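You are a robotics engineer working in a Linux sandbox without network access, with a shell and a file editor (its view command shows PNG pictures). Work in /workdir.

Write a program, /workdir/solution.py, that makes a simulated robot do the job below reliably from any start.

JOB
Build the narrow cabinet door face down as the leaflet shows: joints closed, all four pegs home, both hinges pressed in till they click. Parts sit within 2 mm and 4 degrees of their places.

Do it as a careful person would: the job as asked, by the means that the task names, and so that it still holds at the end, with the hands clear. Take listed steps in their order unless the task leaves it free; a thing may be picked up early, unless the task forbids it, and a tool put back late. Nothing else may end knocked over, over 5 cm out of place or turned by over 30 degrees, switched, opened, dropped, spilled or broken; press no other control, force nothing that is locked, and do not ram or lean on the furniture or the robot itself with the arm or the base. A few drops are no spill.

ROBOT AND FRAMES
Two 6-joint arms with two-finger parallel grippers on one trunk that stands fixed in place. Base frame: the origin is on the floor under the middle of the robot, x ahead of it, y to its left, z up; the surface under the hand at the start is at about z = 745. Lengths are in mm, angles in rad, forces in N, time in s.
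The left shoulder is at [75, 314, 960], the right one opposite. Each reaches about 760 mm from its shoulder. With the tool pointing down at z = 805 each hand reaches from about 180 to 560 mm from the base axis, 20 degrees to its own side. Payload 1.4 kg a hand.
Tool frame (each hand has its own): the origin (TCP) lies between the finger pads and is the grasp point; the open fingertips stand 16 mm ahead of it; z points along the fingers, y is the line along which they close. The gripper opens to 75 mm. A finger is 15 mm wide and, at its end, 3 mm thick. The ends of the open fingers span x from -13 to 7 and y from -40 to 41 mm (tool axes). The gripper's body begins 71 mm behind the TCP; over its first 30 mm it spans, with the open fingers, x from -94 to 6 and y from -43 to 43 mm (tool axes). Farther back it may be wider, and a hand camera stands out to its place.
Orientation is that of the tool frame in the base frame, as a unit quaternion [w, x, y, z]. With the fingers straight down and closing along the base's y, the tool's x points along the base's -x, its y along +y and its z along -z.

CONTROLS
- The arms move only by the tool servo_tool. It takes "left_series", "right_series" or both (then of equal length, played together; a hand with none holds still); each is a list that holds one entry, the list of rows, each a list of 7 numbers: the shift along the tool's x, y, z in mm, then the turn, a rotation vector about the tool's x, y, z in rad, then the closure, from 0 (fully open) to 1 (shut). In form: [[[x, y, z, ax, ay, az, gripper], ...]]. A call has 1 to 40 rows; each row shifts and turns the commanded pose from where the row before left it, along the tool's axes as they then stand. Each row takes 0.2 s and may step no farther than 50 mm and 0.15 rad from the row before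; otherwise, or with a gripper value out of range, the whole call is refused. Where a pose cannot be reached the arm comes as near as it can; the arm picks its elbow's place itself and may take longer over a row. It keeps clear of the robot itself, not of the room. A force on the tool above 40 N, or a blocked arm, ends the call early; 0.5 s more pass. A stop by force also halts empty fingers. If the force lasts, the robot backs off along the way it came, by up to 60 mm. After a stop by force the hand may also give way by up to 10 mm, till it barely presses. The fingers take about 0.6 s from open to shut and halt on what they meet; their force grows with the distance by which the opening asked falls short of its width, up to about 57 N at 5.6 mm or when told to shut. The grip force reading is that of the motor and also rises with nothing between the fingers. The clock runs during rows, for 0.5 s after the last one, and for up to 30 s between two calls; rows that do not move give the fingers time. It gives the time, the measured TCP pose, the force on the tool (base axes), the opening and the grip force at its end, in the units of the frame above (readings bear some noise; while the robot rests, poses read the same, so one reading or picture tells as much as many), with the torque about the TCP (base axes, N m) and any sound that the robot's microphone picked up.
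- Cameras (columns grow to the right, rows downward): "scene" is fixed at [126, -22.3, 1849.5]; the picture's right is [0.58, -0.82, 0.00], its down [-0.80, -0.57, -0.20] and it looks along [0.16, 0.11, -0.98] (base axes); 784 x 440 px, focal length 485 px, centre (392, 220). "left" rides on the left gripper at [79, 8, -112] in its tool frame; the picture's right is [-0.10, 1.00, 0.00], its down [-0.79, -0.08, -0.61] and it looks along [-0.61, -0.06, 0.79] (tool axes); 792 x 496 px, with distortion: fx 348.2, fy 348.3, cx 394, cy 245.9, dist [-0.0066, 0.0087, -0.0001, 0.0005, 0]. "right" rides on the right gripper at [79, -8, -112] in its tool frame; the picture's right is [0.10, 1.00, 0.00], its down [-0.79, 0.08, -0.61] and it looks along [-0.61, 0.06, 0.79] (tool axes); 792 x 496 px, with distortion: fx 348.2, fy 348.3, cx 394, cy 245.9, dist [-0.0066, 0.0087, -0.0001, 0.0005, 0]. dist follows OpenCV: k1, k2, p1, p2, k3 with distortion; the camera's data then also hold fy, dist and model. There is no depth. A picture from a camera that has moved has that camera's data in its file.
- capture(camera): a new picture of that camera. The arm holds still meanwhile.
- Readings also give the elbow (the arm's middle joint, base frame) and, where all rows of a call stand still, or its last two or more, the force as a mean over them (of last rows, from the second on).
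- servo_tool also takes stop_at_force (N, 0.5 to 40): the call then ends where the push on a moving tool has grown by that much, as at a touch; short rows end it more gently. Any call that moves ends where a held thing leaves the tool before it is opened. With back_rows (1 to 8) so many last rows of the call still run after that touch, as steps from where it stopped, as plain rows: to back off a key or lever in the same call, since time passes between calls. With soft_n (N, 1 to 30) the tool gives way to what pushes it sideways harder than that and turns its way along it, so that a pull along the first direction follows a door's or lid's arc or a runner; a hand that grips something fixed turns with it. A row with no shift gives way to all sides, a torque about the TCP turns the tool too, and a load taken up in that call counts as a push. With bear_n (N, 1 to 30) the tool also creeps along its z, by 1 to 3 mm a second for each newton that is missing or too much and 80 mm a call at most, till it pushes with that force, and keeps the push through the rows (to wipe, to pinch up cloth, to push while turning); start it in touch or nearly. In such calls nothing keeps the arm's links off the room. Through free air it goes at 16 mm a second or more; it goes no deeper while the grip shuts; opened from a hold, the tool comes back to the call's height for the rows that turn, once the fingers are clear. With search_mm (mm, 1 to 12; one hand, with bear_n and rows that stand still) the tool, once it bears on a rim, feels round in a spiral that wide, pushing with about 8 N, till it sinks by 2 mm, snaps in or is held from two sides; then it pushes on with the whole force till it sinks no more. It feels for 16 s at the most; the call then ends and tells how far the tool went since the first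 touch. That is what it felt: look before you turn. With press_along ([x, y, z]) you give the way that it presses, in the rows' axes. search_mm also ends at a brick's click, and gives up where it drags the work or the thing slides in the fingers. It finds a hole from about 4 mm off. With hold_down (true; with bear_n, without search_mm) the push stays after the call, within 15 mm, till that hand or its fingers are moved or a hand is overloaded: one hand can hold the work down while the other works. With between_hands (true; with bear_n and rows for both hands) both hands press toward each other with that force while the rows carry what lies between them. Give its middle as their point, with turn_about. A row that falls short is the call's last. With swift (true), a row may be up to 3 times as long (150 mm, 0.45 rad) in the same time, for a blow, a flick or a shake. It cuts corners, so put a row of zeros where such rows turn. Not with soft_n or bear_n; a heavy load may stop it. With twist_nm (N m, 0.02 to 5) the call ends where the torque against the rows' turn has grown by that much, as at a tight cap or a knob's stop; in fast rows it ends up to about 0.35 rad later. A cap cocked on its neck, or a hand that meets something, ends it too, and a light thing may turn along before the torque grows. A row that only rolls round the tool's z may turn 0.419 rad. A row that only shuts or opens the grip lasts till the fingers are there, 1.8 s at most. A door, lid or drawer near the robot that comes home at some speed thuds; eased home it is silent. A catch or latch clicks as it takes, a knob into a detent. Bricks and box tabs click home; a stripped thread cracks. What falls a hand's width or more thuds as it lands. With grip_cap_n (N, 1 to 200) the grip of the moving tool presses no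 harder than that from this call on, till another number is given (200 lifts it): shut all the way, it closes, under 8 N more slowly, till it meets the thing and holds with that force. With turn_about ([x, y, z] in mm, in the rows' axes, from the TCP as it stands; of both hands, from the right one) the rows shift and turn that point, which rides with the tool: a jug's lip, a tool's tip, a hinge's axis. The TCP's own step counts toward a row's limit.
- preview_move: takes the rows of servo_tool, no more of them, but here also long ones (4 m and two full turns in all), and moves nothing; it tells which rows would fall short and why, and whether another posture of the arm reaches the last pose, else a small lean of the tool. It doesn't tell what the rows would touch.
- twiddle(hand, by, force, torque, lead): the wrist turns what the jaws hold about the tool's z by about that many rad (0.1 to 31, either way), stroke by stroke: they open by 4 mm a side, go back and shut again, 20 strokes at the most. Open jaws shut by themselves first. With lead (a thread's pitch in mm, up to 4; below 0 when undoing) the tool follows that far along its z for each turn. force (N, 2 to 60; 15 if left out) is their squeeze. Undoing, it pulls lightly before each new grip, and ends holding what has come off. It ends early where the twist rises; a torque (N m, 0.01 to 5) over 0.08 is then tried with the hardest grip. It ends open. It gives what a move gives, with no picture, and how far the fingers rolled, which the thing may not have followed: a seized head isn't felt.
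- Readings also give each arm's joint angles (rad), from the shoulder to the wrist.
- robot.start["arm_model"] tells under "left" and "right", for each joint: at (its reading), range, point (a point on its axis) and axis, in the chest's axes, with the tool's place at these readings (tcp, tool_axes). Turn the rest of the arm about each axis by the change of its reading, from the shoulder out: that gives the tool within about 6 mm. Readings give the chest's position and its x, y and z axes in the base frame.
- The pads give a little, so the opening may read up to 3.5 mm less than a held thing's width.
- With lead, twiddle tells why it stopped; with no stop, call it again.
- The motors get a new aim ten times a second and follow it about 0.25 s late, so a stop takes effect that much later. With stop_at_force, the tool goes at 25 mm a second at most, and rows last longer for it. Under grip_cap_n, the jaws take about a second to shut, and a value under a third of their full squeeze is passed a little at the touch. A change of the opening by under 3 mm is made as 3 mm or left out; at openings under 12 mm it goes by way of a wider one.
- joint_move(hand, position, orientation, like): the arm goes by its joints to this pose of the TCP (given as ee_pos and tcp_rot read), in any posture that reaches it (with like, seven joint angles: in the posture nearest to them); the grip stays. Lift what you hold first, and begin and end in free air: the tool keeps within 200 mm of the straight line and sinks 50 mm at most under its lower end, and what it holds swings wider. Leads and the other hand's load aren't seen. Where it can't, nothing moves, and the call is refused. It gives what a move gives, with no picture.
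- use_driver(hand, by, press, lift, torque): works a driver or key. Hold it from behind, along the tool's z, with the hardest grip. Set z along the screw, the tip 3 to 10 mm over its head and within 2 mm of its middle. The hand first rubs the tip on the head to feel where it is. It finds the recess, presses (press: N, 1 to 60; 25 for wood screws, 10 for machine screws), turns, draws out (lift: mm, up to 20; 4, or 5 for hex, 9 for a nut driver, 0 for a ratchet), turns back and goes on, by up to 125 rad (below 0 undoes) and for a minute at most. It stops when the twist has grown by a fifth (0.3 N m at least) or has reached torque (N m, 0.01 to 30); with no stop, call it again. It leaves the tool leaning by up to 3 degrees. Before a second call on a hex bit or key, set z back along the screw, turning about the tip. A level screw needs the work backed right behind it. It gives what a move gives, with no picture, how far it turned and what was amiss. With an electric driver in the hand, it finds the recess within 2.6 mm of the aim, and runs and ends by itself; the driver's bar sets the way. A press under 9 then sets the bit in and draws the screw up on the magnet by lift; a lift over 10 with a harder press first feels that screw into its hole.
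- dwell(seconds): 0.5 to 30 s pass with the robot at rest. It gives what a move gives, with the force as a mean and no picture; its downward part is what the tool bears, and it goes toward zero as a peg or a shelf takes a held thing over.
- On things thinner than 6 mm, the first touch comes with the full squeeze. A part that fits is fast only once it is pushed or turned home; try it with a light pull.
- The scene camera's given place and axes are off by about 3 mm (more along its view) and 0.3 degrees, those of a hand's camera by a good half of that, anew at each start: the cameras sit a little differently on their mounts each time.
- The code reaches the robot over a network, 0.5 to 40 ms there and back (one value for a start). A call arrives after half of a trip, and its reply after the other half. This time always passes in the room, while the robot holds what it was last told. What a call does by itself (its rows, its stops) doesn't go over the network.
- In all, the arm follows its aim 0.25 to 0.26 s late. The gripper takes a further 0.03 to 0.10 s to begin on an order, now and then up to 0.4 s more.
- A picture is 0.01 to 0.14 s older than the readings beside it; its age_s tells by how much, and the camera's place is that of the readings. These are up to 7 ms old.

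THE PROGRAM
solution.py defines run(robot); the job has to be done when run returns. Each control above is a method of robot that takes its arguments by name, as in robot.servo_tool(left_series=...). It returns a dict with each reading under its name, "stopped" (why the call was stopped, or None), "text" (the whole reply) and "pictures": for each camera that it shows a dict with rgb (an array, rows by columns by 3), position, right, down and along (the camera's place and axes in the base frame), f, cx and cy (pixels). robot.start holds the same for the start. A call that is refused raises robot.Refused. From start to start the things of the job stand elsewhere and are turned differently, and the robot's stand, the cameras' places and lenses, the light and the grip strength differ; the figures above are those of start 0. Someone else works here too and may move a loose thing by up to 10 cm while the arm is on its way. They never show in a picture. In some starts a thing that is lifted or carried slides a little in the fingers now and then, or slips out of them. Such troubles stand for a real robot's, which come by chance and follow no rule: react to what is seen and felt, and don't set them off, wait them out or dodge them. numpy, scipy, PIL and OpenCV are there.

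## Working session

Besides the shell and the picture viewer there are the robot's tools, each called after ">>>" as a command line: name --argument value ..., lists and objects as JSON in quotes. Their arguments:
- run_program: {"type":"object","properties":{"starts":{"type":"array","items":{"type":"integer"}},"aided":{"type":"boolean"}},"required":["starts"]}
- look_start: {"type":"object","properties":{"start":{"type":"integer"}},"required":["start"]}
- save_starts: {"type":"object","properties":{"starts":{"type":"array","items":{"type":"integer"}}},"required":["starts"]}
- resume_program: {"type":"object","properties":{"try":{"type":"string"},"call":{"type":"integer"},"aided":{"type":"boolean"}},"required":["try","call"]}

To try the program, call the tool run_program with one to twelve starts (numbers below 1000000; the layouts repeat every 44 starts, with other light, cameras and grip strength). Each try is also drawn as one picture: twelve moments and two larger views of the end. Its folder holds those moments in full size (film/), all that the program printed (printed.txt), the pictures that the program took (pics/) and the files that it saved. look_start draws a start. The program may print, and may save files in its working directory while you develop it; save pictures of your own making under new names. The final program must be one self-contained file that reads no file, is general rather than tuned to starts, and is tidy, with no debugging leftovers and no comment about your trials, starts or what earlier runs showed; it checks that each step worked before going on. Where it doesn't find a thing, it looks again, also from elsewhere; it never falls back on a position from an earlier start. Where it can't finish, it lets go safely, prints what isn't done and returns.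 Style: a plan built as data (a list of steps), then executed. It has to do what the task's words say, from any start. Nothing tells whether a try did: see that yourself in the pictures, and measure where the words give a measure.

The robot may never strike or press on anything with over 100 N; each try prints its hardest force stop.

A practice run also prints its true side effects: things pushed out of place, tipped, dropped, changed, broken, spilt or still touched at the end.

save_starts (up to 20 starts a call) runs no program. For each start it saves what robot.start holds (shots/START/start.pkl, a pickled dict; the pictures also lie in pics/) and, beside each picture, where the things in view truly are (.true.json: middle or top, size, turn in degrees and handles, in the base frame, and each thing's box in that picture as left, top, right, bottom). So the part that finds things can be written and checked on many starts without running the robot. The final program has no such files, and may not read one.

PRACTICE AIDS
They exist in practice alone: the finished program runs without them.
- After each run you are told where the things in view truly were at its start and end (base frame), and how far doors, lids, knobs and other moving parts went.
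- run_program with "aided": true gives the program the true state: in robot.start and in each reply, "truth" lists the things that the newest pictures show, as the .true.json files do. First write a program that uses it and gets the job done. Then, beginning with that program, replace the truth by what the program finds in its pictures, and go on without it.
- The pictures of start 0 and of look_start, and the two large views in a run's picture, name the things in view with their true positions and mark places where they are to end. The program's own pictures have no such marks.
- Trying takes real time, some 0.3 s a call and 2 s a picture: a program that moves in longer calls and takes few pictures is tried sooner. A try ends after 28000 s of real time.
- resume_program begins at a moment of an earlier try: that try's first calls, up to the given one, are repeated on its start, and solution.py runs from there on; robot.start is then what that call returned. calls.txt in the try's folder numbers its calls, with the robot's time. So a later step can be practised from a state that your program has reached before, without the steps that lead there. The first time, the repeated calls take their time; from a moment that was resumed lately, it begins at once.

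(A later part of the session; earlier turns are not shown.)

>>> run_program --starts '[300,301,302,303,304,305,306,307,308,309,310,311]' --aided true

```text
start 300: the program ran to its end; ended at 1333 s after 763 calls; force stops 0; side effects: none; picture: runs/044_start300/film.png
truly, at the start (base frame, mm): bored stile middle [500.0, -4.0, 763.0], turned -90.0 degrees; plain stile middle [395.0, 361.0, 763.0], turned 0.0 degrees; door rail middle [269.0, -240.0, 763.0], turned 107.0 degrees; door rail middle [292.0, -341.0, 763.0], turned -85.0 degrees; raised door panel middle [455.0, -289.0, 760.0], turned -90.0 degrees; walnut peg middle [450.0, 276.0, 772.0], turned -90.0 degrees; walnut peg middle [450.0, 231.0, 772.0], turned -90.0 degrees; walnut peg middle [500.0, 276.0, 772.0], turned -90.0 degrees; walnut peg middle [500.0, 231.0, 772.0], turned -90.0 degrees; press-in hinge middle [290.0, 254.0, 790.0], turned -90.0 degrees; press-in hinge middle [400.0, 271.0, 766.0], turned 109.0 degrees; door layout board middle [488.0, -4.0, 756.0], turned -90.0 degrees; cabinet door leaflet middle [651.0, -4.0, 887.0], turned -90.0 degrees
truly, at the end (base frame, mm): bored stile middle [506.0, 4.0, 763.0], turned -90.0 degrees; plain stile middle [405.0, 3.0, 763.0], turned 90.0 degrees; door rail middle [456.0, 128.0, 763.0], turned -90.0 degrees; door rail middle [456.0, -120.0, 763.0], turned 90.0 degrees; raised door panel middle [455.0, 3.0, 760.0], turned -90.0 degrees; walnut peg middle [417.0, 128.0, 775.0], turned 148.0 degrees; walnut peg middle [493.0, 128.0, 775.0], turned -75.0 degrees; walnut peg middle [494.0, -120.0, 775.0], turned 172.0 degrees; walnut peg middle [417.0, -121.0, 775.0], turned -90.0 degrees; press-in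 hinge middle [509.0, 66.0, 798.0], turned -90.0 degrees; press-in hinge middle [509.0, -58.0, 798.0], turned -90.0 degrees; folded orange t-shirt middle [404.0, -581.0, 774.0], turned -89.0 degrees; folded orange t-shirt middle [413.0, -578.0, 754.0], turned -91.0 degrees

start 301: the program did not end by itself; ended at 1300 s after 610 calls; force stops 0; side effects: none; picture: runs/044_start301/film.png
truly, at the start (base frame, mm): bored stile middle [460.0, -47.0, 763.0], turned -89.0 degrees; plain stile middle [345.0, 316.0, 763.0], turned 1.0 degrees; door rail middle [260.0, -253.0, 763.0], turned -164.0 degrees; door rail middle [278.0, -387.0, 763.0], turned 91.0 degrees; raised door panel middle [422.0, -333.0, 760.0], turned -89.0 degrees; walnut peg middle [403.0, 232.0, 772.0], turned -89.0 degrees; walnut peg middle [404.0, 187.0, 772.0], turned -89.0 degrees; walnut peg middle [453.0, 233.0, 772.0], turned -89.0 degrees; walnut peg middle [454.0, 188.0, 772.0], turned -89.0 degrees; press-in hinge middle [216.0, 248.0, 766.0], turned -161.0 degrees; press-in hinge middle [337.0, 215.0, 766.0], turned -57.0 degrees; door layout board middle [447.0, -47.0, 756.0], turned -89.0 degrees; cabinet door leaflet middle [610.0, -43.0, 887.0], turned -89.0 degrees
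truly, at the end (base frame, mm): bored stile middle [465.0, -48.0, 763.0], turned -88.0 degrees; plain stile middle [365.0, -51.0, 763.0], turned 92.0 degrees; door rail middle [412.0, 74.0, 763.0], turned -88.0 degrees; door rail middle [419.0, -173.0, 763.0], turned 92.0 degrees; raised door panel middle [416.0, -48.0, 760.0], turned 92.0 degrees; walnut peg middle [450.0, 75.0, 775.0], turned -164.0 degrees; walnut peg middle [406.0, 166.0, 765.0], turned 113.0 degrees; walnut peg middle [453.0, 233.0, 772.0], turned -89.0 degrees; walnut peg middle [454.0, 188.0, 772.0], turned -89.0 degrees; press-in hinge middle [216.0, 248.0, 766.0], turned -161.0 degrees; press-in hinge middle [337.0, 215.0, 766.0], turned -57.0 degrees; door layout board middle [447.0, -47.0, 756.0], turned -89.0 degrees; cabinet door leaflet middle [611.0, -43.0, 887.0], turned -89.0 degrees; folded orange t-shirt middle [354.0, -631.0, 774.0], turned -89.0 degrees; folded orange t-shirt middle [362.0, -628.0, 754.0], turned -91.0 degrees
Setback: the right arm was stopped: injected: the held thing left the tool
Setback: the peg is lost

start 302: the simulator could not run this start; take another

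start 303: the program ran to its end; ended at 2099 s after 1020 calls; force stops 0; side effects: none; picture: runs/044_start303/film.png
truly, at the start (base frame, mm): bored stile middle [500.0, -4.0, 763.0], turned -90.0 degrees; plain stile middle [396.0, 361.0, 763.0], turned 0.0 degrees; door rail middle [274.0, -80.0, 763.0], turned 115.0 degrees; door rail middle [276.0, -331.0, 763.0], turned -62.0 degrees; raised door panel middle [455.0, -289.0, 760.0], turned -90.0 degrees; walnut peg middle [451.0, 276.0, 772.0], turned -90.0 degrees; walnut peg middle [451.0, 231.0, 772.0], turned -90.0 degrees; walnut peg middle [501.0, 276.0, 772.0], turned -90.0 degrees; walnut peg middle [501.0, 231.0, 772.0], turned -90.0 degrees; press-in hinge middle [291.0, 297.0, 766.0], turned -158.0 degrees; press-in hinge middle [572.0, 278.0, 766.0], turned 46.0 degrees; door layout board middle [488.0, -4.0, 756.0], turned -90.0 degrees; cabinet door leaflet middle [651.0, -4.0, 887.0], turned -90.0 degrees
truly, at the end (base frame, mm): bored stile middle [506.0, -7.0, 763.0], turned -90.0 degrees; plain stile middle [405.0, -7.0, 763.0], turned 90.0 degrees; door rail middle [456.0, 117.0, 763.0], turned -90.0 degrees; door rail middle [456.0, -131.0, 763.0], turned 90.0 degrees; raised door panel middle [456.0, -6.0, 760.0], turned -90.0 degrees; walnut peg middle [494.0, 117.0, 775.0], turned -124.0 degrees; walnut peg middle [417.0, -131.0, 775.0], turned 83.0 degrees; walnut peg middle [418.0, 117.0, 775.0], turned 83.0 degrees; press-in hinge middle [509.0, 55.0, 798.0], turned -90.0 degrees; press-in hinge middle [509.0, -69.0, 798.0], turned -90.0 degrees; folded orange t-shirt middle [404.0, -581.0, 774.0], turned -89.0 degrees; folded orange t-shirt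 middle [412.0, -578.0, 754.0], turned -91.0 degrees
Setback: the right arm was stopped: injected: the held thing left the tool
Setback: the left arm was stopped: injected: the held thing left the tool
Setback: the left arm was stopped: injected: the held thing left the tool
Setback: the left arm was stopped: injected: the held thing left the tool
Setback: the left arm was stopped: injected: the held thing left the tool
Setback: the left arm was stopped: injected: the held thing left the tool

start 304: the program ran to its end; ended at 2327 s after 923 calls; force stops 0; side effects: none; picture: runs/044_start304/film.png
truly, at the start (base frame, mm): bored stile middle [550.0, -4.0, 763.0], turned -90.0 degrees; plain stile middle [422.0, 406.0, 763.0], turned -172.0 degrees; door rail middle [344.0, -90.0, 763.0], turned 26.0 degrees; door rail middle [360.0, -339.0, 763.0], turned 90.0 degrees; raised door panel middle [505.0, -289.0, 760.0], turned -90.0 degrees; walnut peg middle [501.0, 276.0, 772.0], turned -90.0 degrees; walnut peg middle [501.0, 231.0, 772.0], turned -90.0 degrees; walnut peg middle [551.0, 276.0, 772.0], turned -90.0 degrees; walnut peg middle [551.0, 231.0, 772.0], turned -90.0 degrees; press-in hinge middle [294.0, 271.0, 765.0], turned -62.0 degrees; press-in hinge middle [428.0, 301.0, 766.0], turned -179.0 degrees; door layout board middle [538.0, -4.0, 756.0], turned -90.0 degrees; cabinet door leaflet middle [701.0, -4.0, 887.0], turned -90.0 degrees
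truly, at the end (base frame, mm): bored stile middle [556.0, -4.0, 763.0], turned -90.0 degrees; plain stile middle [455.0, -4.0, 763.0], turned 90.0 degrees; door rail middle [505.0, 120.0, 763.0], turned -90.0 degrees; door rail middle [506.0, -128.0, 763.0], turned 90.0 degrees; raised door panel middle [507.0, -4.0, 760.0], turned -90.0 degrees; walnut peg middle [501.0, 296.0, 765.0], turned 112.0 degrees; walnut peg middle [543.0, 120.0, 775.0], turned -93.0 degrees; press-in hinge middle [293.0, 271.0, 765.0], turned -63.0 degrees; press-in hinge middle [428.0, 301.0, 766.0], turned -179.0 degrees; folded orange t-shirt middle [454.0, -581.0, 774.0], turned -89.0 degrees; folded orange t-shirt middle [462.0, -578.0, 754.0], turned -91.0 degrees
Setback: the left arm was stopped: injected: the held thing left the tool
Setback: the left arm was stopped: injected: the held thing left the tool
Setback: the left arm was stopped: injected: the held thing left the tool
Setback: the peg is lost
Setback: the peg is lost
Setback: the peg is lost

start 305: the program ran to its end; ended at 1536 s after 662 calls; force stops 0; side effects: none; picture: runs/044_start305/film.png
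truly, at the start (base frame, mm): bored stile middle [450.0, -4.0, 763.0], turned -90.0 degrees; plain stile middle [332.0, 400.0, 763.0], turned 4.0 degrees; door rail middle [252.0, -102.0, 763.0], turned -31.0 degrees; door rail middle [217.0, -243.0, 763.0], turned -94.0 degrees; raised door panel middle [405.0, -289.0, 760.0], turned -90.0 degrees; walnut peg middle [401.0, 276.0, 772.0], turned -90.0 degrees; walnut peg middle [401.0, 231.0, 772.0], turned -90.0 degrees; walnut peg middle [451.0, 276.0, 772.0], turned -90.0 degrees; walnut peg middle [451.0, 231.0, 772.0], turned -90.0 degrees; press-in hinge middle [222.0, 274.0, 766.0], turned -45.0 degrees; press-in hinge middle [530.0, 330.0, 766.0], turned 93.0 degrees; door layout board middle [438.0, -4.0, 756.0], turned -90.0 degrees; cabinet door leaflet middle [601.0, -4.0, 887.0], turned -90.0 degrees
truly, at the end (base frame, mm): bored stile middle [456.0, -4.0, 763.0], turned -90.0 degrees; plain stile middle [356.0, -5.0, 763.0], turned 90.0 degrees; door rail middle [406.0, 119.0, 763.0], turned -90.0 degrees; door rail middle [406.0, -129.0, 763.0], turned 90.0 degrees; raised door panel middle [406.0, -6.0, 760.0], turned -90.0 degrees; walnut peg middle [444.0, 120.0, 775.0], turned 0.0 degrees; walnut peg middle [401.0, 231.0, 772.0], turned -90.0 degrees; walnut peg middle [501.0, 96.0, 758.0], turned -179.0 degrees; walnut peg middle [451.0, 231.0, 772.0], turned -90.0 degrees; press-in hinge middle [222.0, 274.0, 766.0], turned -45.0 degrees; press-in hinge middle [530.0, 330.0, 766.0], turned 93.0 degrees; folded orange t-shirt middle [354.0, -581.0, 774.0], turned -89.0 degrees; folded orange t-shirt middle [362.0, -578.0, 754.0], turned -91.0 degrees
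Setback: the left arm was stopped: injected: the held thing left the tool
Setback: the peg is lost
Setback: the peg is lost
Setback: the peg is lost

start 306: the program ran to its end; ended at 1483 s after 803 calls; force stops 0; side effects: none; picture: runs/044_start306/film.png
truly, at the start (base frame, mm): bored stile middle [556.0, 107.0, 763.0], turned -90.0 degrees; plain stile middle [452.0, 473.0, 763.0], turned 0.0 degrees; door rail middle [350.0, -202.0, 763.0], turned 38.0 degrees; door rail middle [332.0, -36.0, 763.0], turned 99.0 degrees; raised door panel middle [510.0, -178.0, 760.0], turned -90.0 degrees; walnut peg middle [507.0, 387.0, 772.0], turned -90.0 degrees; walnut peg middle [507.0, 342.0, 772.0], turned -90.0 degrees; walnut peg middle [557.0, 387.0, 772.0], turned -90.0 degrees; walnut peg middle [557.0, 342.0, 772.0], turned -90.0 degrees; press-in hinge middle [445.0, 359.0, 766.0], turned -16.0 degrees; press-in hinge middle [286.0, 301.0, 761.0], turned -89.0 degrees; door layout board middle [544.0, 107.0, 756.0], turned -90.0 degrees
truly, at the end (base frame, mm): bored stile middle [562.0, 106.0, 763.0], turned -90.0 degrees; plain stile middle [462.0, 107.0, 763.0], turned 90.0 degrees; door rail middle [511.0, -17.0, 763.0], turned 90.0 degrees; door rail middle [512.0, 231.0, 763.0], turned -90.0 degrees; raised door panel middle [510.0, 106.0, 760.0], turned 90.0 degrees; walnut peg middle [507.0, 387.0, 772.0], turned -83.0 degrees; walnut peg middle [473.0, -18.0, 775.0], turned -13.0 degrees; walnut peg middle [550.0, 230.0, 775.0], turned -102.0 degrees; press-in hinge middle [446.0, 359.0, 766.0], turned -16.0 degrees; press-in hinge middle [286.0, 301.0, 761.0], turned -89.0 degrees; folded orange t-shirt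 middle [454.0, -481.0, 774.0], turned -89.0 degrees; folded orange t-shirt middle [463.0, -478.0, 754.0], turned -91.0 degrees; door layout board middle [544.0, 107.0, 756.0], turned -90.0 degrees
Setback: the panel is not where it was
Setback: the left arm was stopped: injected: the held thing left the tool
Setback: the peg is not between the fingers
Setback: the peg is not where it was
Setback: the left arm was stopped: injected: the held thing left the tool
Setback: the peg is not where it was
Setback: the peg is not where it was
Setback: the peg is not between the fingers
Setback: the peg is not between the fingers
Setback: the peg is not between the fingers
Setback: the peg is not between the fingers
Setback: the peg is not between the fingers
Setback: the peg is not between the fingers
Setback: the peg is not between the fingers
Setback: the peg is not between the fingers
Setback: the peg is not between the fingers
Setback: the peg is not where it was
Setback: the peg is not where it was
Setback: the peg is not where it was
Setback: the peg is not between the fingers

start 307: the simulator could not run this start; take another

start 308: the program ran to its end; ended at 1259 s after 709 calls; force stops 0; side effects: none; picture: runs/044_start308/film.png
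truly, at the start (base frame, mm): bored stile middle [501.0, 46.0, 763.0], turned -90.0 degrees; plain stile middle [367.0, 427.0, 763.0], turned -6.0 degrees; door rail middle [266.0, -87.0, 763.0], turned -81.0 degrees; door rail middle [310.0, -289.0, 763.0], turned 90.0 degrees; raised door panel middle [455.0, -239.0, 760.0], turned -90.0 degrees; walnut peg middle [451.0, 326.0, 772.0], turned -90.0 degrees; walnut peg middle [451.0, 281.0, 772.0], turned -90.0 degrees; walnut peg middle [501.0, 326.0, 772.0], turned -90.0 degrees; walnut peg middle [501.0, 281.0, 772.0], turned -90.0 degrees; press-in hinge middle [290.0, 304.0, 790.0], turned -90.0 degrees; press-in hinge middle [224.0, 250.0, 760.0], turned -89.0 degrees; door layout board middle [488.0, 46.0, 756.0], turned -90.0 degrees; cabinet door leaflet middle [651.0, 46.0, 887.0], turned -90.0 degrees
truly, at the end (base frame, mm): bored stile middle [506.0, 49.0, 763.0], turned -90.0 degrees; plain stile middle [406.0, 49.0, 763.0], turned 90.0 degrees; door rail middle [456.0, 174.0, 763.0], turned -90.0 degrees; door rail middle [456.0, -74.0, 763.0], turned 90.0 degrees; raised door panel middle [455.0, 48.0, 760.0], turned -90.0 degrees; walnut peg middle [418.0, 173.0, 775.0], turned -119.0 degrees; walnut peg middle [494.0, 173.0, 775.0], turned -121.0 degrees; walnut peg middle [418.0, -75.0, 775.0], turned -180.0 degrees; walnut peg middle [494.0, -75.0, 775.0], turned -75.0 degrees; press-in hinge middle [509.0, 111.0, 798.0], turned -90.0 degrees; press-in hinge middle [509.0, -13.0, 798.0], turned -90.0 degrees; folded orange t-shirt middle [404.0, -531.0, 774.0], turned -89.0 degrees; folded orange t-shirt middle [412.0, -528.0, 754.0], turned -91.0 degrees; door layout board middle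 [488.0, 46.0, 756.0], turned -90.0 degrees

start 309: the program ran to its end; ended at 764 s after 395 calls; force stops 0; side effects: none; picture: runs/044_start309/film.png
truly, at the start (base frame, mm): bored stile middle [451.0, 96.0, 763.0], turned -90.0 degrees; plain stile middle [363.0, 498.0, 763.0], turned -14.0 degrees; door rail middle [197.0, -118.0, 763.0], turned -169.0 degrees; door rail middle [260.0, -239.0, 763.0], turned 90.0 degrees; raised door panel middle [405.0, -189.0, 760.0], turned -90.0 degrees; walnut peg middle [401.0, 376.0, 772.0], turned -90.0 degrees; walnut peg middle [401.0, 331.0, 772.0], turned -90.0 degrees; walnut peg middle [451.0, 376.0, 772.0], turned -90.0 degrees; walnut peg middle [451.0, 331.0, 772.0], turned -90.0 degrees; press-in hinge middle [225.0, 370.0, 766.0], turned -38.0 degrees; press-in hinge middle [320.0, 354.0, 790.0], turned -90.0 degrees; door layout board middle [438.0, 96.0, 756.0], turned -90.0 degrees; cabinet door leaflet middle [601.0, 96.0, 887.0], turned -90.0 degrees
truly, at the end (base frame, mm): bored stile middle [456.0, 95.0, 763.0], turned -90.0 degrees; plain stile middle [363.0, 498.0, 763.0], turned -14.0 degrees; door rail middle [406.0, 218.0, 763.0], turned -89.0 degrees; door rail middle [406.0, -30.0, 763.0], turned 90.0 degrees; raised door panel middle [408.0, 93.0, 760.0], turned -90.0 degrees; walnut peg middle [401.0, 376.0, 772.0], turned -90.0 degrees; walnut peg middle [401.0, 331.0, 772.0], turned -90.0 degrees; walnut peg middle [451.0, 376.0, 772.0], turned -90.0 degrees; walnut peg middle [451.0, 331.0, 772.0], turned -90.0 degrees; press-in hinge middle [225.0, 370.0, 766.0], turned -38.0 degrees; press-in hinge middle [320.0, 354.0, 790.0], turned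 -90.0 degrees; folded orange t-shirt middle [354.0, -481.0, 774.0], turned -89.0 degrees; folded orange t-shirt middle [362.0, -478.0, 754.0], turned -91.0 degrees; door layout board middle [438.0, 96.0, 756.0], turned -90.0 degrees; cabinet door leaflet middle [601.0, 96.0, 887.0], turned -90.0 degrees
Setback: the right arm was stopped: stopped in row 4 (right hand): the held thing left the tool; the commanded pose is now the measured one
Setback: the rail is not where it was
Setback: the rail is not where it was
Setback: the rail is not where it was
Setback: the panel lies where no grip takes it to its place
Setback: the panel lies where no grip takes it to its place

start 310: the program ran to its end; ended at 1698 s after 697 calls; force stops 0; side effects: none; picture: runs/044_start310/film.png
truly, at the start (base frame, mm): bored stile middle [561.0, 115.0, 763.0], turned -90.0 degrees; plain stile middle [537.0, 482.0, 763.0], turned -1.0 degrees; door rail middle [338.0, -67.0, 763.0], turned 176.0 degrees; door rail middle [372.0, -221.0, 763.0], turned 90.0 degrees; raised door panel middle [517.0, -170.0, 760.0], turned -90.0 degrees; walnut peg middle [511.0, 395.0, 772.0], turned -90.0 degrees; walnut peg middle [511.0, 350.0, 772.0], turned -90.0 degrees; walnut peg middle [561.0, 395.0, 772.0], turned -90.0 degrees; walnut peg middle [561.0, 350.0, 772.0], turned -90.0 degrees; press-in hinge middle [333.0, 387.0, 766.0], turned 88.0 degrees; press-in hinge middle [414.0, 385.0, 766.0], turned 40.0 degrees; door layout board middle [549.0, 115.0, 756.0], turned -90.0 degrees
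truly, at the end (base frame, mm): bored stile middle [567.0, 114.0, 763.0], turned -90.0 degrees; plain stile middle [467.0, 113.0, 763.0], turned 90.0 degrees; door rail middle [517.0, 237.0, 763.0], turned -90.0 degrees; door rail middle [517.0, -11.0, 763.0], turned 90.0 degrees; raised door panel middle [517.0, 112.0, 760.0], turned -90.0 degrees; walnut peg middle [457.0, 342.0, 758.0], turned -61.0 degrees; walnut peg middle [555.0, 238.0, 775.0], turned -135.0 degrees; walnut peg middle [489.0, 394.0, 765.0], turned -83.0 degrees; walnut peg middle [561.0, 350.0, 772.0], turned -90.0 degrees; press-in hinge middle [333.0, 387.0, 766.0], turned 88.0 degrees; press-in hinge middle [415.0, 385.0, 766.0], turned 40.0 degrees; folded orange t-shirt middle [454.0, -481.0, 774.0], turned -89.0 degrees; folded orange t-shirt middle [462.0, -478.0, 754.0], turned -91.0 degrees; door layout board middle [549.0, 115.0, 756.0], turned -90.0 degrees
Setback: the left arm was stopped: injected: the held thing left the tool
Setback: the left arm was stopped: injected: the held thing left the tool
Setback: the peg is lost
Setback: the peg is lost
Setback: the peg is lost

start 311: the program ran to its end; ended at 4029 s after 1320 calls; force stops 0; side effects: none; picture: runs/044_start311/film.png
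truly, at the start (base frame, mm): bored stile middle [551.0, 46.0, 763.0], turned -90.0 degrees; plain stile middle [446.0, 411.0, 763.0], turned 0.0 degrees; door rail middle [364.0, -160.0, 763.0], turned -11.0 degrees; door rail middle [360.0, -289.0, 763.0], turned 90.0 degrees; raised door panel middle [505.0, -239.0, 760.0], turned -90.0 degrees; walnut peg middle [501.0, 326.0, 772.0], turned -90.0 degrees; walnut peg middle [501.0, 281.0, 772.0], turned -90.0 degrees; walnut peg middle [551.0, 326.0, 772.0], turned -90.0 degrees; walnut peg middle [551.0, 281.0, 772.0], turned -90.0 degrees; press-in hinge middle [315.0, 320.0, 766.0], turned 98.0 degrees; press-in hinge middle [464.0, 308.0, 771.0], turned 88.0 degrees; door layout board middle [538.0, 46.0, 756.0], turned -90.0 degrees
truly, at the end (base frame, mm): bored stile middle [556.0, 46.0, 763.0], turned -90.0 degrees; plain stile middle [456.0, 45.0, 763.0], turned 90.0 degrees; door rail middle [506.0, 169.0, 763.0], turned -90.0 degrees; door rail middle [506.0, -78.0, 763.0], turned 90.0 degrees; raised door panel middle [507.0, 46.0, 760.0], turned -90.0 degrees; walnut peg middle [468.0, -79.0, 775.0], turned -167.0 degrees; walnut peg middle [544.0, 170.0, 775.0], turned -40.0 degrees; walnut peg middle [469.0, 169.0, 775.0], turned 100.0 degrees; walnut peg middle [545.0, -78.0, 775.0], turned -74.0 degrees; press-in hinge middle [316.0, 320.0, 766.0], turned 98.0 degrees; press-in hinge middle [437.0, 193.0, 776.0], turned -14.0 degrees; folded orange t-shirt middle [454.0, -531.0, 774.0], turned -89.0 degrees; folded orange t-shirt middle [462.0, -528.0, 754.0], turned -91.0 degrees
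Setback: the left arm was stopped: stopped in row 7 (left hand): the held thing left the tool; the commanded pose is now the measured one
Setback: the left arm was stopped: injected: the held thing left the tool
Setback: the left arm was stopped: injected: the held thing left the tool
Setback: the left arm was stopped: injected: the held thing left the tool
Setback: the left arm was stopped: stopped in row 9 (left hand): the held thing left the tool; the commanded pose is now the measured one
Setback: the left arm was stopped: stopped in row 11 (left hand): the held thing left the tool; the commanded pose is now the measured one
Setback: the hinge is lost
Setback: the hinge is lost
Setback: the hinge is lost
```

```bash
cd /workdir; ls runs | grep 044; for s in 301 304 305 310; do echo "== $s"; grep -e SETBACK -e END -e CRASH -e DROP -e hunt -e 'find' -e confirm runs/044_start$s/notes.txt | cut -c1-150 | head -48; done
```

```text
044_start300
044_start301
044_start302
044_start303
044_start304
044_start305
044_start306
044_start307
044_start308
044_start309
044_start310
044_start311
== 301
[34] find plain stile True
[36] confirm plain stile 0 0.51
[36] find panel True
[40] confirm panel 0 0.31
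[40] find rail True
[42] confirm rail 0 0.21
[395] DROP peg 1 26
[396] SETBACK the right arm was stopped: injected: the held thing left the tool 
[400] find peg True
[404] confirm peg 0 0.02
[404] unconfirmed peg False 13.81
[406] confirm peg 0.02 0.02
[406] unconfirmed peg False 11.90
[408] confirm peg 0.02 0
[408] unconfirmed peg False 0.06
[410] hunt 0.51 0.78 [-46.   216.     3.75] 17
[412] hunt 0.50 1.53 [-42.   214.     3.75] 18
[414] hunt 0.51 2.21 [-42.   216.     3.75] 18
[416] confirm peg 0 0.00
[416] unconfirmed peg False 6.01
[418] confirm peg 0.00 0
[418] unconfirmed peg False 0.02
[420] confirm peg 0 0
[420] unconfirmed peg False 0.02
[422] hunt 0.35 2.67 [-48.   224.    15.75] 17
[424] confirm peg 0 0
[424] unconfirmed peg False 0.00
[426] confirm peg 0 0.17
[426] unconfirmed peg False 8.38
[428] confirm peg 0.17 0
[428] unconfirmed peg False 0.01
[430] hunt 0.35 3.53 [-46.   206.     3.75] 16
[432] confirm peg 0 0
[432] unconfirmed peg False 0.00
[434] confirm peg 0 0
[434] unconfirmed peg False 0.00
[436] confirm peg 0 0
[436] unconfirmed peg False 0.00
[438] hunt 0.25 0.42 [30.   62.   22.75] 17
[440] hunt 0.23 0.58 [30.   62.   22.75] 17
[442] hunt 0.24 2.57 [-52.    98.    22.75] 11
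[445] hunt 0.28 1.15 [30.   64.   22.75] 17
[449] hunt 0.28 1.15 [30.   64.   22.75] 17
[451] hunt 0.28 1.15 [30.   64.   22.75] 17
[453] hunt 0.28 1.15 [30.   64.   22.75] 17
[455] hunt 0.28 1.15 [30.   64.   22.75] 17
[457] hunt 0.28 1.15 [30.   64.   22.75] 17
[459] hunt 0.28 1.15 [30.   64.   22.75] 17
== 304
[32] find plain stile True
[34] confirm plain stile 0 0.42
[34] find panel True
[38] confirm panel 0 0.35
[38] find rail True
[40] confirm rail 0 0.36
[40] find rail True
[42] confirm rail 0 0.40
[298] DROP peg 7 18
[299] SETBACK the left arm was stopped: injected: the held thing left the tool 
[303] find peg True
[305] confirm peg 0 0
[305] unconfirmed peg False 0.00
[307] confirm peg 0 0
[307] unconfirmed peg False 0.00
[309] confirm peg 0 0.23
[309] unconfirmed peg False 33.66
[311] hunt 0.38 1.00 [-30. 202.  18.] 0
[313] hunt 0.45 2.00 [-30. 202.  18.] 0
[315] hunt 0.44 2.75 [-30. 202.  18.] 0
[317] confirm peg 0 0
[317] unconfirmed peg False 0.01
[319] confirm peg 0 0
[319] unconfirmed peg False 0.01
[321] confirm peg 0 0
[321] unconfirmed peg False 0.01
[323] hunt 0.22 0.68 [30.   66.   22.75] 17
[325] hunt 0.22 0.68 [30.   66.   22.75] 17
[327] hunt 0.22 0.68 [30.   66.   22.75] 17
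[329] hunt 0.22 0.68 [30.   66.   22.75] 17
[331] hunt 0.22 0.68 [30.   66.   22.75] 17
[333] hunt 0.28 1.16 [30.   66.   22.75] 17
[336] hunt 0.28 1.16 [30.   66.   22.75] 17
[340] hunt 0.27 1.33 [30.   66.   22.75] 17
[342] hunt 0.27 1.33 [30.   66.   22.75] 17
[344] hunt 0.27 1.33 [30.   66.   22.75] 17
[346] hunt 0.27 1.33 [30.   66.   22.75] 17
[348] hunt 0.27 1.33 [30.   66.   22.75] 17
[353] hunt 0.27 1.33 [30.   66.   22.75] 17
[358] hunt 0.27 1.33 [30.   66.   22.75] 17
[362] hunt 0.27 1.33 [30.   66.   22.75] 17
[364] hunt 0.27 1.33 [30.   66.   22.75] 17
[367] hunt 0.30 5.43 [-32. 202.  18.] 0
[369] hunt 0.34 6.23 [-32. 202.  18.] 0
[371] confirm peg 0 0.14
[371] unconfirmed peg False 4.23
[373] confirm peg 0.14 0.20
[384] DROP peg 2 11
== 305
[32] find plain stile True
[34] confirm plain stile 0 0.21
[34] find panel True
[38] confirm panel 0 0.35
[38] find rail True
[40] confirm rail 0 0.38
[365] DROP peg 11 25
[366] SETBACK the left arm was stopped: injected: the held thing left the tool 
[370] find peg True
[372] confirm peg 0 0.09
[372] unconfirmed peg False 19.50
[374] confirm peg 0.09 0
[374] unconfirmed peg False 0.03
[376] confirm peg 0 0
[376] unconfirmed peg False 0.05
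[378] hunt 0.28 1.00 [-44.    94.    15.75] 10
[380] hunt 0.34 1.98 [-44.    94.    15.75] 10
[382] hunt 0.33 2.90 [-44.    94.    15.75] 10
[384] confirm peg 0 0.00
[384] unconfirmed peg False 4.66
[386] confirm peg 0.00 0
[386] unconfirmed peg False 0.02
[390] confirm peg 0 0.00
[390] unconfirmed peg False 2.42
[394] hunt 0.24 0.85 [ 30.   -58.    22.75] 17
[396] hunt 0.24 0.85 [ 30.   -58.    22.75] 17
[399] hunt 0.24 0.85 [ 30.   -58.    22.75] 17
[401] hunt 0.24 0.85 [ 30.   -58.    22.75] 17
[403] hunt 0.24 2.75 [ 32.   128.    17.75] 17
[405] hunt 0.24 2.75 [ 32.   128.    17.75] 17
[409] hunt 0.24 0.85 [ 30.   -58.    22.75] 17
[411] hunt 0.24 0.85 [ 30.   -58.    22.75] 17
[413] hunt 0.24 0.85 [ 30.   -58.    22.75] 17
[417] hunt 0.24 0.85 [ 30.   -58.    22.75] 17
[421] hunt 0.24 0.85 [ 30.   -58.    22.75] 17
[425] hunt 0.24 0.85 [ 30.   -58.    22.75] 17
[429] hunt 0.24 0.85 [ 30.   -58.    22.75] 17
[433] hunt 0.24 0.85 [ 30.   -58.    22.75] 17
[435] hunt 0.24 0.85 [ 30.   -58.    22.75] 17
[438] hunt 0.24 0.85 [ 30.   -58.    22.75] 17
[440] hunt 0.24 0.85 [ 30.   -58.    22.75] 17
[442] hunt 0.24 0.92 [ 30.   -58.    22.75] 17
[444] hunt 0.24 0.92 [ 30.   -58.    22.75] 17
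[446] hunt 0.23 0.95 [ 30.   -52.    22.75] 17
[450] hunt 0.23 0.95 [ 30.   -52.    22.75] 17
[452] hunt 0.23 0.95 [ 30.   -52.    22.75] 17
[456] hunt 0.23 0.95 [ 30.   -52.    22.75] 17
[458] hunt 0.23 0.95 [ 30.   -52.    22.75] 17
== 310
[32] find plain stile True
[34] confirm plain stile 0 0.52
[34] find rail True
[36] confirm rail 0 0.45
[296] DROP peg 5 20
[297] SETBACK the left arm was stopped: injected: the held thing left the tool 
[301] find peg True
[303] confirm peg 0 0.00
[303] unconfirmed peg False 20.34
[305] confirm peg 0.00 0
[305] unconfirmed peg False 0.01
[307] confirm peg 0 0
[307] unconfirmed peg False 0.01
[309] hunt 0.69 1.00 [-102.    228.      3.75] 13
[311] hunt 0.74 2.00 [-102.    228.      3.75] 13
[313] hunt 0.65 3.00 [-102.    228.      3.75] 13
[315] confirm peg 0 0.34
[380] DROP peg 3 30
[381] SETBACK the left arm was stopped: injected: the held thing left the tool 
[385] find peg True
[387] confirm peg 0 0.00
[387] unconfirmed peg False 6.15
[389] confirm peg 0.00 0
[389] unconfirmed peg False 0.03
[391] confirm peg 0 0
[391] unconfirmed peg False 0.00
[393] hunt 0.43 0.67 [-68.   282.     3.75] 12
[395] hunt 0.40 1.36 [-68.   278.     3.75] 9
[397] hunt 0.34 1.85 [-68.   282.     3.75] 12
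[399] confirm peg 0 0
[399] unconfirmed peg False 0.01
[401] confirm peg 0 0.00
[401] unconfirmed peg False 4.93
[403] confirm peg 0.00 0.00
[403] unconfirmed peg False 7.22
[405] hunt 0.26 1.79 [-112.    228.      3.75] 14
[407] hunt 0.26 1.87 [-112.    228.      3.75] 14
[409] hunt 0.29 2.34 [-112.    228.      3.75] 14
[411] hunt 0.29 2.34 [-112.    228.      3.75] 14
[413] hunt 0.29 2.59 [-112.    228.      3.75] 14
[415] hunt 0.29 5.12 [-76.   276.     3.75] 9
[417] hunt 0.29 5.12 [-76.   276.     3.75] 9
[420] hunt 0.29 5.12 [-76.   276.     3.75] 9
[425] hunt 0.29 5.12 [-76.   276.     3.75] 9
[427] hunt 0.29 5.12 [-76.   276.     3.75] 9
[431] hunt 0.29 5.12 [-76.   276.     3.75] 9
[434] hunt 0.27 5.51 [-76.   276.     3.75] 9
[436] hunt 0.27 5.51 [-76.   276.     3.75] 9
```

```bash
cd /workdir; cat runs/044_start301/printed.txt | tail -5; tail -3 runs/044_start301/calls.txt; tail -5 runs/044_start301/notes.txt | cut -c1-200; ls runs/044_start301; free -m; df -h /workdir | tail -1
```

```text
Setback: the right arm was stopped: injected: the held thing left the tool
Setback: the peg is lost
608 1291.2 s servo_tool
609 1291.5 s capture
610 1299.9 s servo_tool
[602] TRUTH walnupeg [450, 75, 775] y-74 t0; walnupeg [406, 166, 765] y203 t119; walnupeg [453, 233, 772] y1 t0; walnupeg [454, 188, 772] y1 t0;
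[606] hunt 0.28 2.67 [ 32.   -58.    17.75] 17
[606] TRUTH walnupeg [450, 75, 775] y-74 t0; walnupeg [406, 166, 765] y203 t119; walnupeg [453, 233, 772] y1 t0; walnupeg [454, 188, 772] y1 t0;
[608] hunt 0.28 2.67 [ 32.   -58.    17.75] 17
[608] TRUTH walnupeg [450, 75, 775] y-74 t0; walnupeg [406, 166, 765] y203 t119; walnupeg [453, 233, 772] y1 t0; walnupeg [454, 188, 772] y1 t0;
calls.txt
film
film.png
notes.txt
pics
printed.txt
s0.ckpt
s1.ckpt
s2.ckpt
s3.ckpt
s4.ckpt
s5.ckpt
solution.py
               total        used        free      shared  buff/cache   available
Mem:            3984         314        3724          13         140        3670
Swap:              0           0           0
/dev/vda        252G   16G   66G  20% /
```

```bash
cd /workdir; dmesg 2>/dev/null | tail -3; ls runs/044_start302 runs/044_start307; cat runs/044_start302/printed.txt | tail -3; grep -v -e shove runs/044_start309/notes.txt | cut -c1-260 | sed -n '30,140p'
```

```text
runs/044_start302:
notes.txt
pics
printed.txt
s0.ckpt
s1.ckpt
s2.ckpt
s3.ckpt
s4.ckpt
solution.py

runs/044_start307:
notes.txt
pics
printed.txt
s0.ckpt
s1.ckpt
s2.ckpt
s3.ckpt
s4.ckpt
s5.ckpt
s6.ckpt
s7.ckpt
solution.py
Setback: the left arm was stopped: the pose is out of reach
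Setback: the left arm was stopped: the pose is out of reach
Setback: the left arm was stopped: the pose is out of reach
[135] fetch rail left 0.90 True [-130.88 -119.53   -0.01] 0.04 grip [-3.    0.   19.68] [ 0.17  0.   -0.98]
[147] took rail left True 51.10 [-0.43 -0.93 -0.37 -0.29 -0.32  0.14]
[175] depth [ 0.34  0.49 -0.11 -0.    0.   -0.  ]
[178] door rai [-49.9 124.8  -0.1] -0.0; stile [ 4.8 -0.7  0. ]
[178] TRUTH boredsti [455, 95, 763] y0 t0; doorrai [406, 220, 763] y0 t0; doorrai [260, -239, 763] y180 t0;
[178] PASSED left rail
[178] ckpt s1 call 178
[178] STEP right rail 0 140.94
[178] fetch rail right 5.81 False [-192.94 -335.4     0.25] 0.03 grip [-0.17  0.   19.5 ] [ 0.17 -0.   -0.98]
[183] SETBACK the rail is not where it was 
[185] find rail True
[187] confirm rail 0 0
[187] unconfirmed rail True 78.72
[191] confirm rail 0.33 0.34
[191] STEP right rail 1 104.07
[193] fetch rail right 2.12 True [-141.52 -280.02    0.27] 0.01 grip [ 3.   -0.   19.68] [-0.17  0.   -0.98]
[202] took rail right True 51.10 [-0.01  0.04 -0.42  0.   -0.    0.09]
[255] depth [-0.38 -0.03  0.52 -0.01  0.01 -0.  ]
[258] door rai [ -50.3 -124.     0.1] 179.8; rai [-50.1 124.8  -0. ] -0.0; stile [ 6. -1.  0.]
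[258] TRUTH boredsti [456, 95, 763] y0 t0; doorrai [406, 219, 763] y-1 t0; doorrai [406, -29, 763] y180 t0;
[258] PASSED right rail
[258] ckpt s2 call 258
[258] STEP panel 0 47.33
[258] fetch panel right 4.74 True [ -50.49 -283.97    0.26] 0.02 grip [ 0.    4.73 20.15] [-0.   -0.34 -0.94]
[265] took panel right True 58.00 [ 0.07  0.01 -0.78 -0.08 -0.04 -0.07]
[287] door pan [-74.    1.    0.1] -179.7; rai [ -50.4 -124.1    0.1] 179.9; rai [-50.5 123.8  -0. ] 0.1; stile [ 6.1 -1.5  0.1]
[287] TRUTH boredsti [456, 95, 763] y0 t0; doorrai [406, 218, 763] y1 t0; doorrai [406, -29, 763] y179 t0; doorpan [382, 96, 760] y0 t0;
[287] push left 70 [ 0.5   0.   -0.87] [-13.71   0.    20.99]
[304] door pan [-53.4  -7.   -0. ] 179.3; rai [ -50.3 -123.8    0.1] 179.6; rai [-50.4 123.   -0. ] 0.3; stile [ 5.8 -1.   0.1]
[304] TRUTH boredsti [456, 95, 763] y0 t0; plainsti [363, 498, 763] y76 t0; doorrai [406, 218, 763] y1 t0; doorrai [406, -29, 763] y179 t0; doorpan [403, 93, 760] y-1 t0;
[304] STEP panel 1 1.54
[304] push left 70 [ 0.5   0.   -0.87] [-13.71   0.    20.99]
[316] door pan [-48.3  -7.3   0. ] 180.0; rai [ -50.2 -124.3    0.1] 179.8; rai [-50.8 122.8  -0. ] 0.6; stile [ 5.7 -0.9  0.1]
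[316] TRUTH boredsti [456, 95, 763] y0 t0; plainsti [363, 498, 763] y76 t0; doorrai [406, 218, 763] y1 t0; doorrai [406, -30, 763] y180 t0; doorpan [408, 93, 760] y0 t0;
[316] STEP panel 2 1.22
[316] push left 70 [ 0.57  0.   -0.82] [-14.39   0.    20.8 ]
[324] door pan [-48.2  -7.7   0. ] -180.0; rai [ -50.  -124.2    0.1] 179.9; rai [-50.8 123.1  -0. ] 0.6; stile [ 6.  -0.3  0.1]
[324] TRUTH boredsti [456, 95, 763] y0 t0; plainsti [363, 498, 763] y76 t0; doorrai [406, 218, 763] y1 t0; doorrai [406, -30, 763] y180 t0; doorpan [408, 93, 760] y0 t0;
[324] STEP panel 3 1.28
[324] push left 70 [ 0.57  0.   -0.82] [-14.39   0.    20.8 ]
[332] door pan [-48.3  -7.6   0. ] 180.0; rai [ -50.2 -124.4    0.1] 179.9; rai [-50.5 122.9  -0. ] 0.6; stile [ 5.8 -0.8  0.1]
[332] TRUTH boredsti [456, 95, 763] y0 t0; plainsti [363, 498, 763] y76 t0; doorrai [406, 218, 763] y1 t0; doorrai [406, -30, 763] y180 t0; doorpan [408, 93, 760] y0 t0;
[332] STEP panel 4 1.26
[332] SETBACK the panel lies where no grip takes it to its place 
[334] find panel True
[336] STEP panel 5 1.36
[336] push left 70 [ 0.57  0.   -0.82] [-14.39   0.    20.8 ]
[345] door pan [-48.3  -7.7   0. ] -180.0; rai [ -50.1 -124.4    0.1] 179.9; rai [-50.4 123.2  -0. ] 0.7; stile [ 5.9 -0.8  0.1]
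[345] TRUTH boredsti [456, 95, 763] y0 t0; plainsti [363, 498, 763] y76 t0; doorrai [406, 218, 763] y1 t0; doorrai [406, -30, 763] y180 t0; doorpan [408, 93, 760] y0 t0;
[345] STEP panel 6 1.28
[345] push left 70 [ 0.57  0.   -0.82] [-14.39   0.    20.8 ]
[353] door pan [-48.3  -7.6   0. ] -180.0; rai [ -50.1 -124.3    0. ] 179.9; rai [-50.5 123.1  -0. ] 0.7; stile [ 6.1 -0.7  0.1]
[353] TRUTH boredsti [456, 95, 763] y0 t0; plainsti [363, 498, 763] y76 t0; doorrai [406, 218, 763] y1 t0; doorrai [406, -30, 763] y180 t0; doorpan [408, 93, 760] y0 t0;
[353] STEP panel 7 1.27
[353] push left 70 [ 0.57  0.   -0.82] [-14.39   0.    20.8 ]
[362] door pan [-48.3  -7.6   0. ] -180.0; rai [ -50.  -124.4    0. ] 179.9; rai [-50.5 123.   -0. ] 0.7; stile [ 5.7 -0.6  0.1]
[362] TRUTH boredsti [456, 95, 763] y0 t0; plainsti [363, 498, 763] y76 t0; doorrai [406, 218, 763] y1 t0; doorrai [406, -30, 763] y180 t0; doorpan [408, 93, 760] y0 t0;
[362] STEP panel 8 1.26
[362] SETBACK the panel lies where no grip takes it to its place 
[364] find panel True
[366] STEP panel 9 1.35
[366] push left 70 [ 0.57  0.   -0.82] [-14.39   0.    20.8 ]
[375] door pan [-48.3  -7.6   0. ] -180.0; rai [ -50.1 -124.5    0. ] 179.9; rai [-50.5 122.8  -0. ] 0.7; stile [ 6.2 -0.5  0.1]
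[375] TRUTH boredsti [456, 95, 763] y0 t0; plainsti [363, 498, 763] y76 t0; doorrai [406, 218, 763] y1 t0; doorrai [406, -30, 763] y180 t0; doorpan [408, 93, 760] y0 t0;
[375] STEP panel 10 1.27
[375] push left 70 [ 0.57  0.   -0.82] [-14.39   0.    20.8 ]
[384] door pan [-48.2  -7.7   0. ] -180.0; rai [ -49.9 -124.1    0. ] 180.0; rai [-50.6 123.1  -0. ] 0.7; stile [ 5.6 -0.1  0.1]
[384] TRUTH boredsti [456, 95, 763] y0 t0; plainsti [363, 498, 763] y76 t0; doorrai [406, 218, 763] y1 t0; doorrai [406, -30, 763] y180 t0; doorpan [408, 93, 760] y0 t0;
[384] STEP panel 11 1.28
[384] push left 70 [ 0.57  0.   -0.82] [-14.39   0.    20.8 ]
[393] door pan [-48.3  -7.6   0. ] -180.0; rai [ -50.1 -124.3    0. ] 179.9; rai [-50.5 122.8  -0. ] 0.7; stile [ 6.2 -0.6  0.1]
[393] TRUTH boredsti [456, 95, 763] y0 t0; plainsti [363, 498, 763] y76 t0; doorrai [406, 218, 763] y1 t0; doorrai [406, -30, 763] y180 t0; doorpan [408, 93, 760] y0 t0;
[395] END ['panel', 'plain stile', 'far left peg', 'far right peg', 'near right peg', 'near left peg', 'left hinge', 'right hinge', 'panel centred'] time 764.40 cpu 77.51
```

```bash
cd /workdir; python3 show.py 044_start309 287 304 316 324 -c 2; tail -8 runs/044_start302/notes.txt | cut -c1-200; cat runs/044_start302/printed.txt | sort | uniq -c; tail -4 runs/044_start307/notes.txt | cut -c1-200;  cat runs/044_start307/printed.txt | sort | uniq -c; ls -la --time-style=full-iso runs/044_start30[127]/notes.txt runs/044_start311/notes.txt runs/044_start300/notes.txt
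```

```text
[585] hunt 0.27 4.18 [-66.    74.    15.75] 17
[585] TRUTH walnupeg [509, 238, 772] y0 t0; walnupeg [509, 193, 772] y0 t0; walnupeg [559, 238, 772] y0 t0; walnupeg [559, 193, 772] y-37 t0;
[587] hunt 0.27 4.18 [-66.    74.    15.75] 17
[587] TRUTH walnupeg [509, 238, 772] y0 t0; walnupeg [509, 193, 772] y0 t0; walnupeg [559, 238, 772] y0 t0; walnupeg [559, 193, 772] y-37 t0;
[589] hunt 0.27 5.18 [-66.    74.    15.75] 17
[589] TRUTH walnupeg [509, 238, 772] y0 t0; walnupeg [509, 193, 772] y0 t0; walnupeg [559, 238, 772] y0 t0; walnupeg [559, 193, 772] y-37 t0;
[593] hunt 0.26 5.70 [-66.    74.    15.75] 17
[593] TRUTH walnupeg [509, 238, 772] y0 t0; walnupeg [509, 193, 772] y0 t0; walnupeg [559, 238, 772] y0 t0; walnupeg [559, 193, 772] y-37 t0;
      1 Setback: the left arm was stopped: injected: the held thing left the tool
      5 Setback: the left arm was stopped: the pose is out of reach
      1 Setback: the right arm was stopped: stopped in row 7 (right hand): the held thing left the tool; the commanded pose is now the measured one
[536] fetch peg left 0.84 True [-70.77 187.54   0.18] 0.08 grip [-1.13  1.13 40.02] [ 0.  0. -1.]
[545] took peg left True 6.40 [ 0.4   0.39 -1.06 -0.03 -0.42 -0.42]
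[547] hold left [-1.04  0.13 41.59] [-0.06  0.88 -1.02]
[558] over [ 0.28  0.2  -0.39  0.    0.   -0.  ] [-1.28  0.29 41.98] [1.81 0.44 3.33]
      2 Setback: the left arm was stopped: injected: the held thing left the tool
-rw-r--r-- 1 agent agent 30856 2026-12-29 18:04:36.210248608 +0000 runs/044_start300/notes.txt
-rw-r--r-- 1 agent agent 26463 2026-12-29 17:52:29.352838008 +0000 runs/044_start301/notes.txt
-rw-r--r-- 1 agent agent 28745 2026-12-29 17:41:51.025803512 +0000 runs/044_start302/notes.txt
-rw-r--r-- 1 agent agent 21363 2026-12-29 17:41:55.511467531 +0000 runs/044_start307/notes.txt
-rw-r--r-- 1 agent agent 43349 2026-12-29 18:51:27.961017677 +0000 runs/044_start311/notes.txt
```

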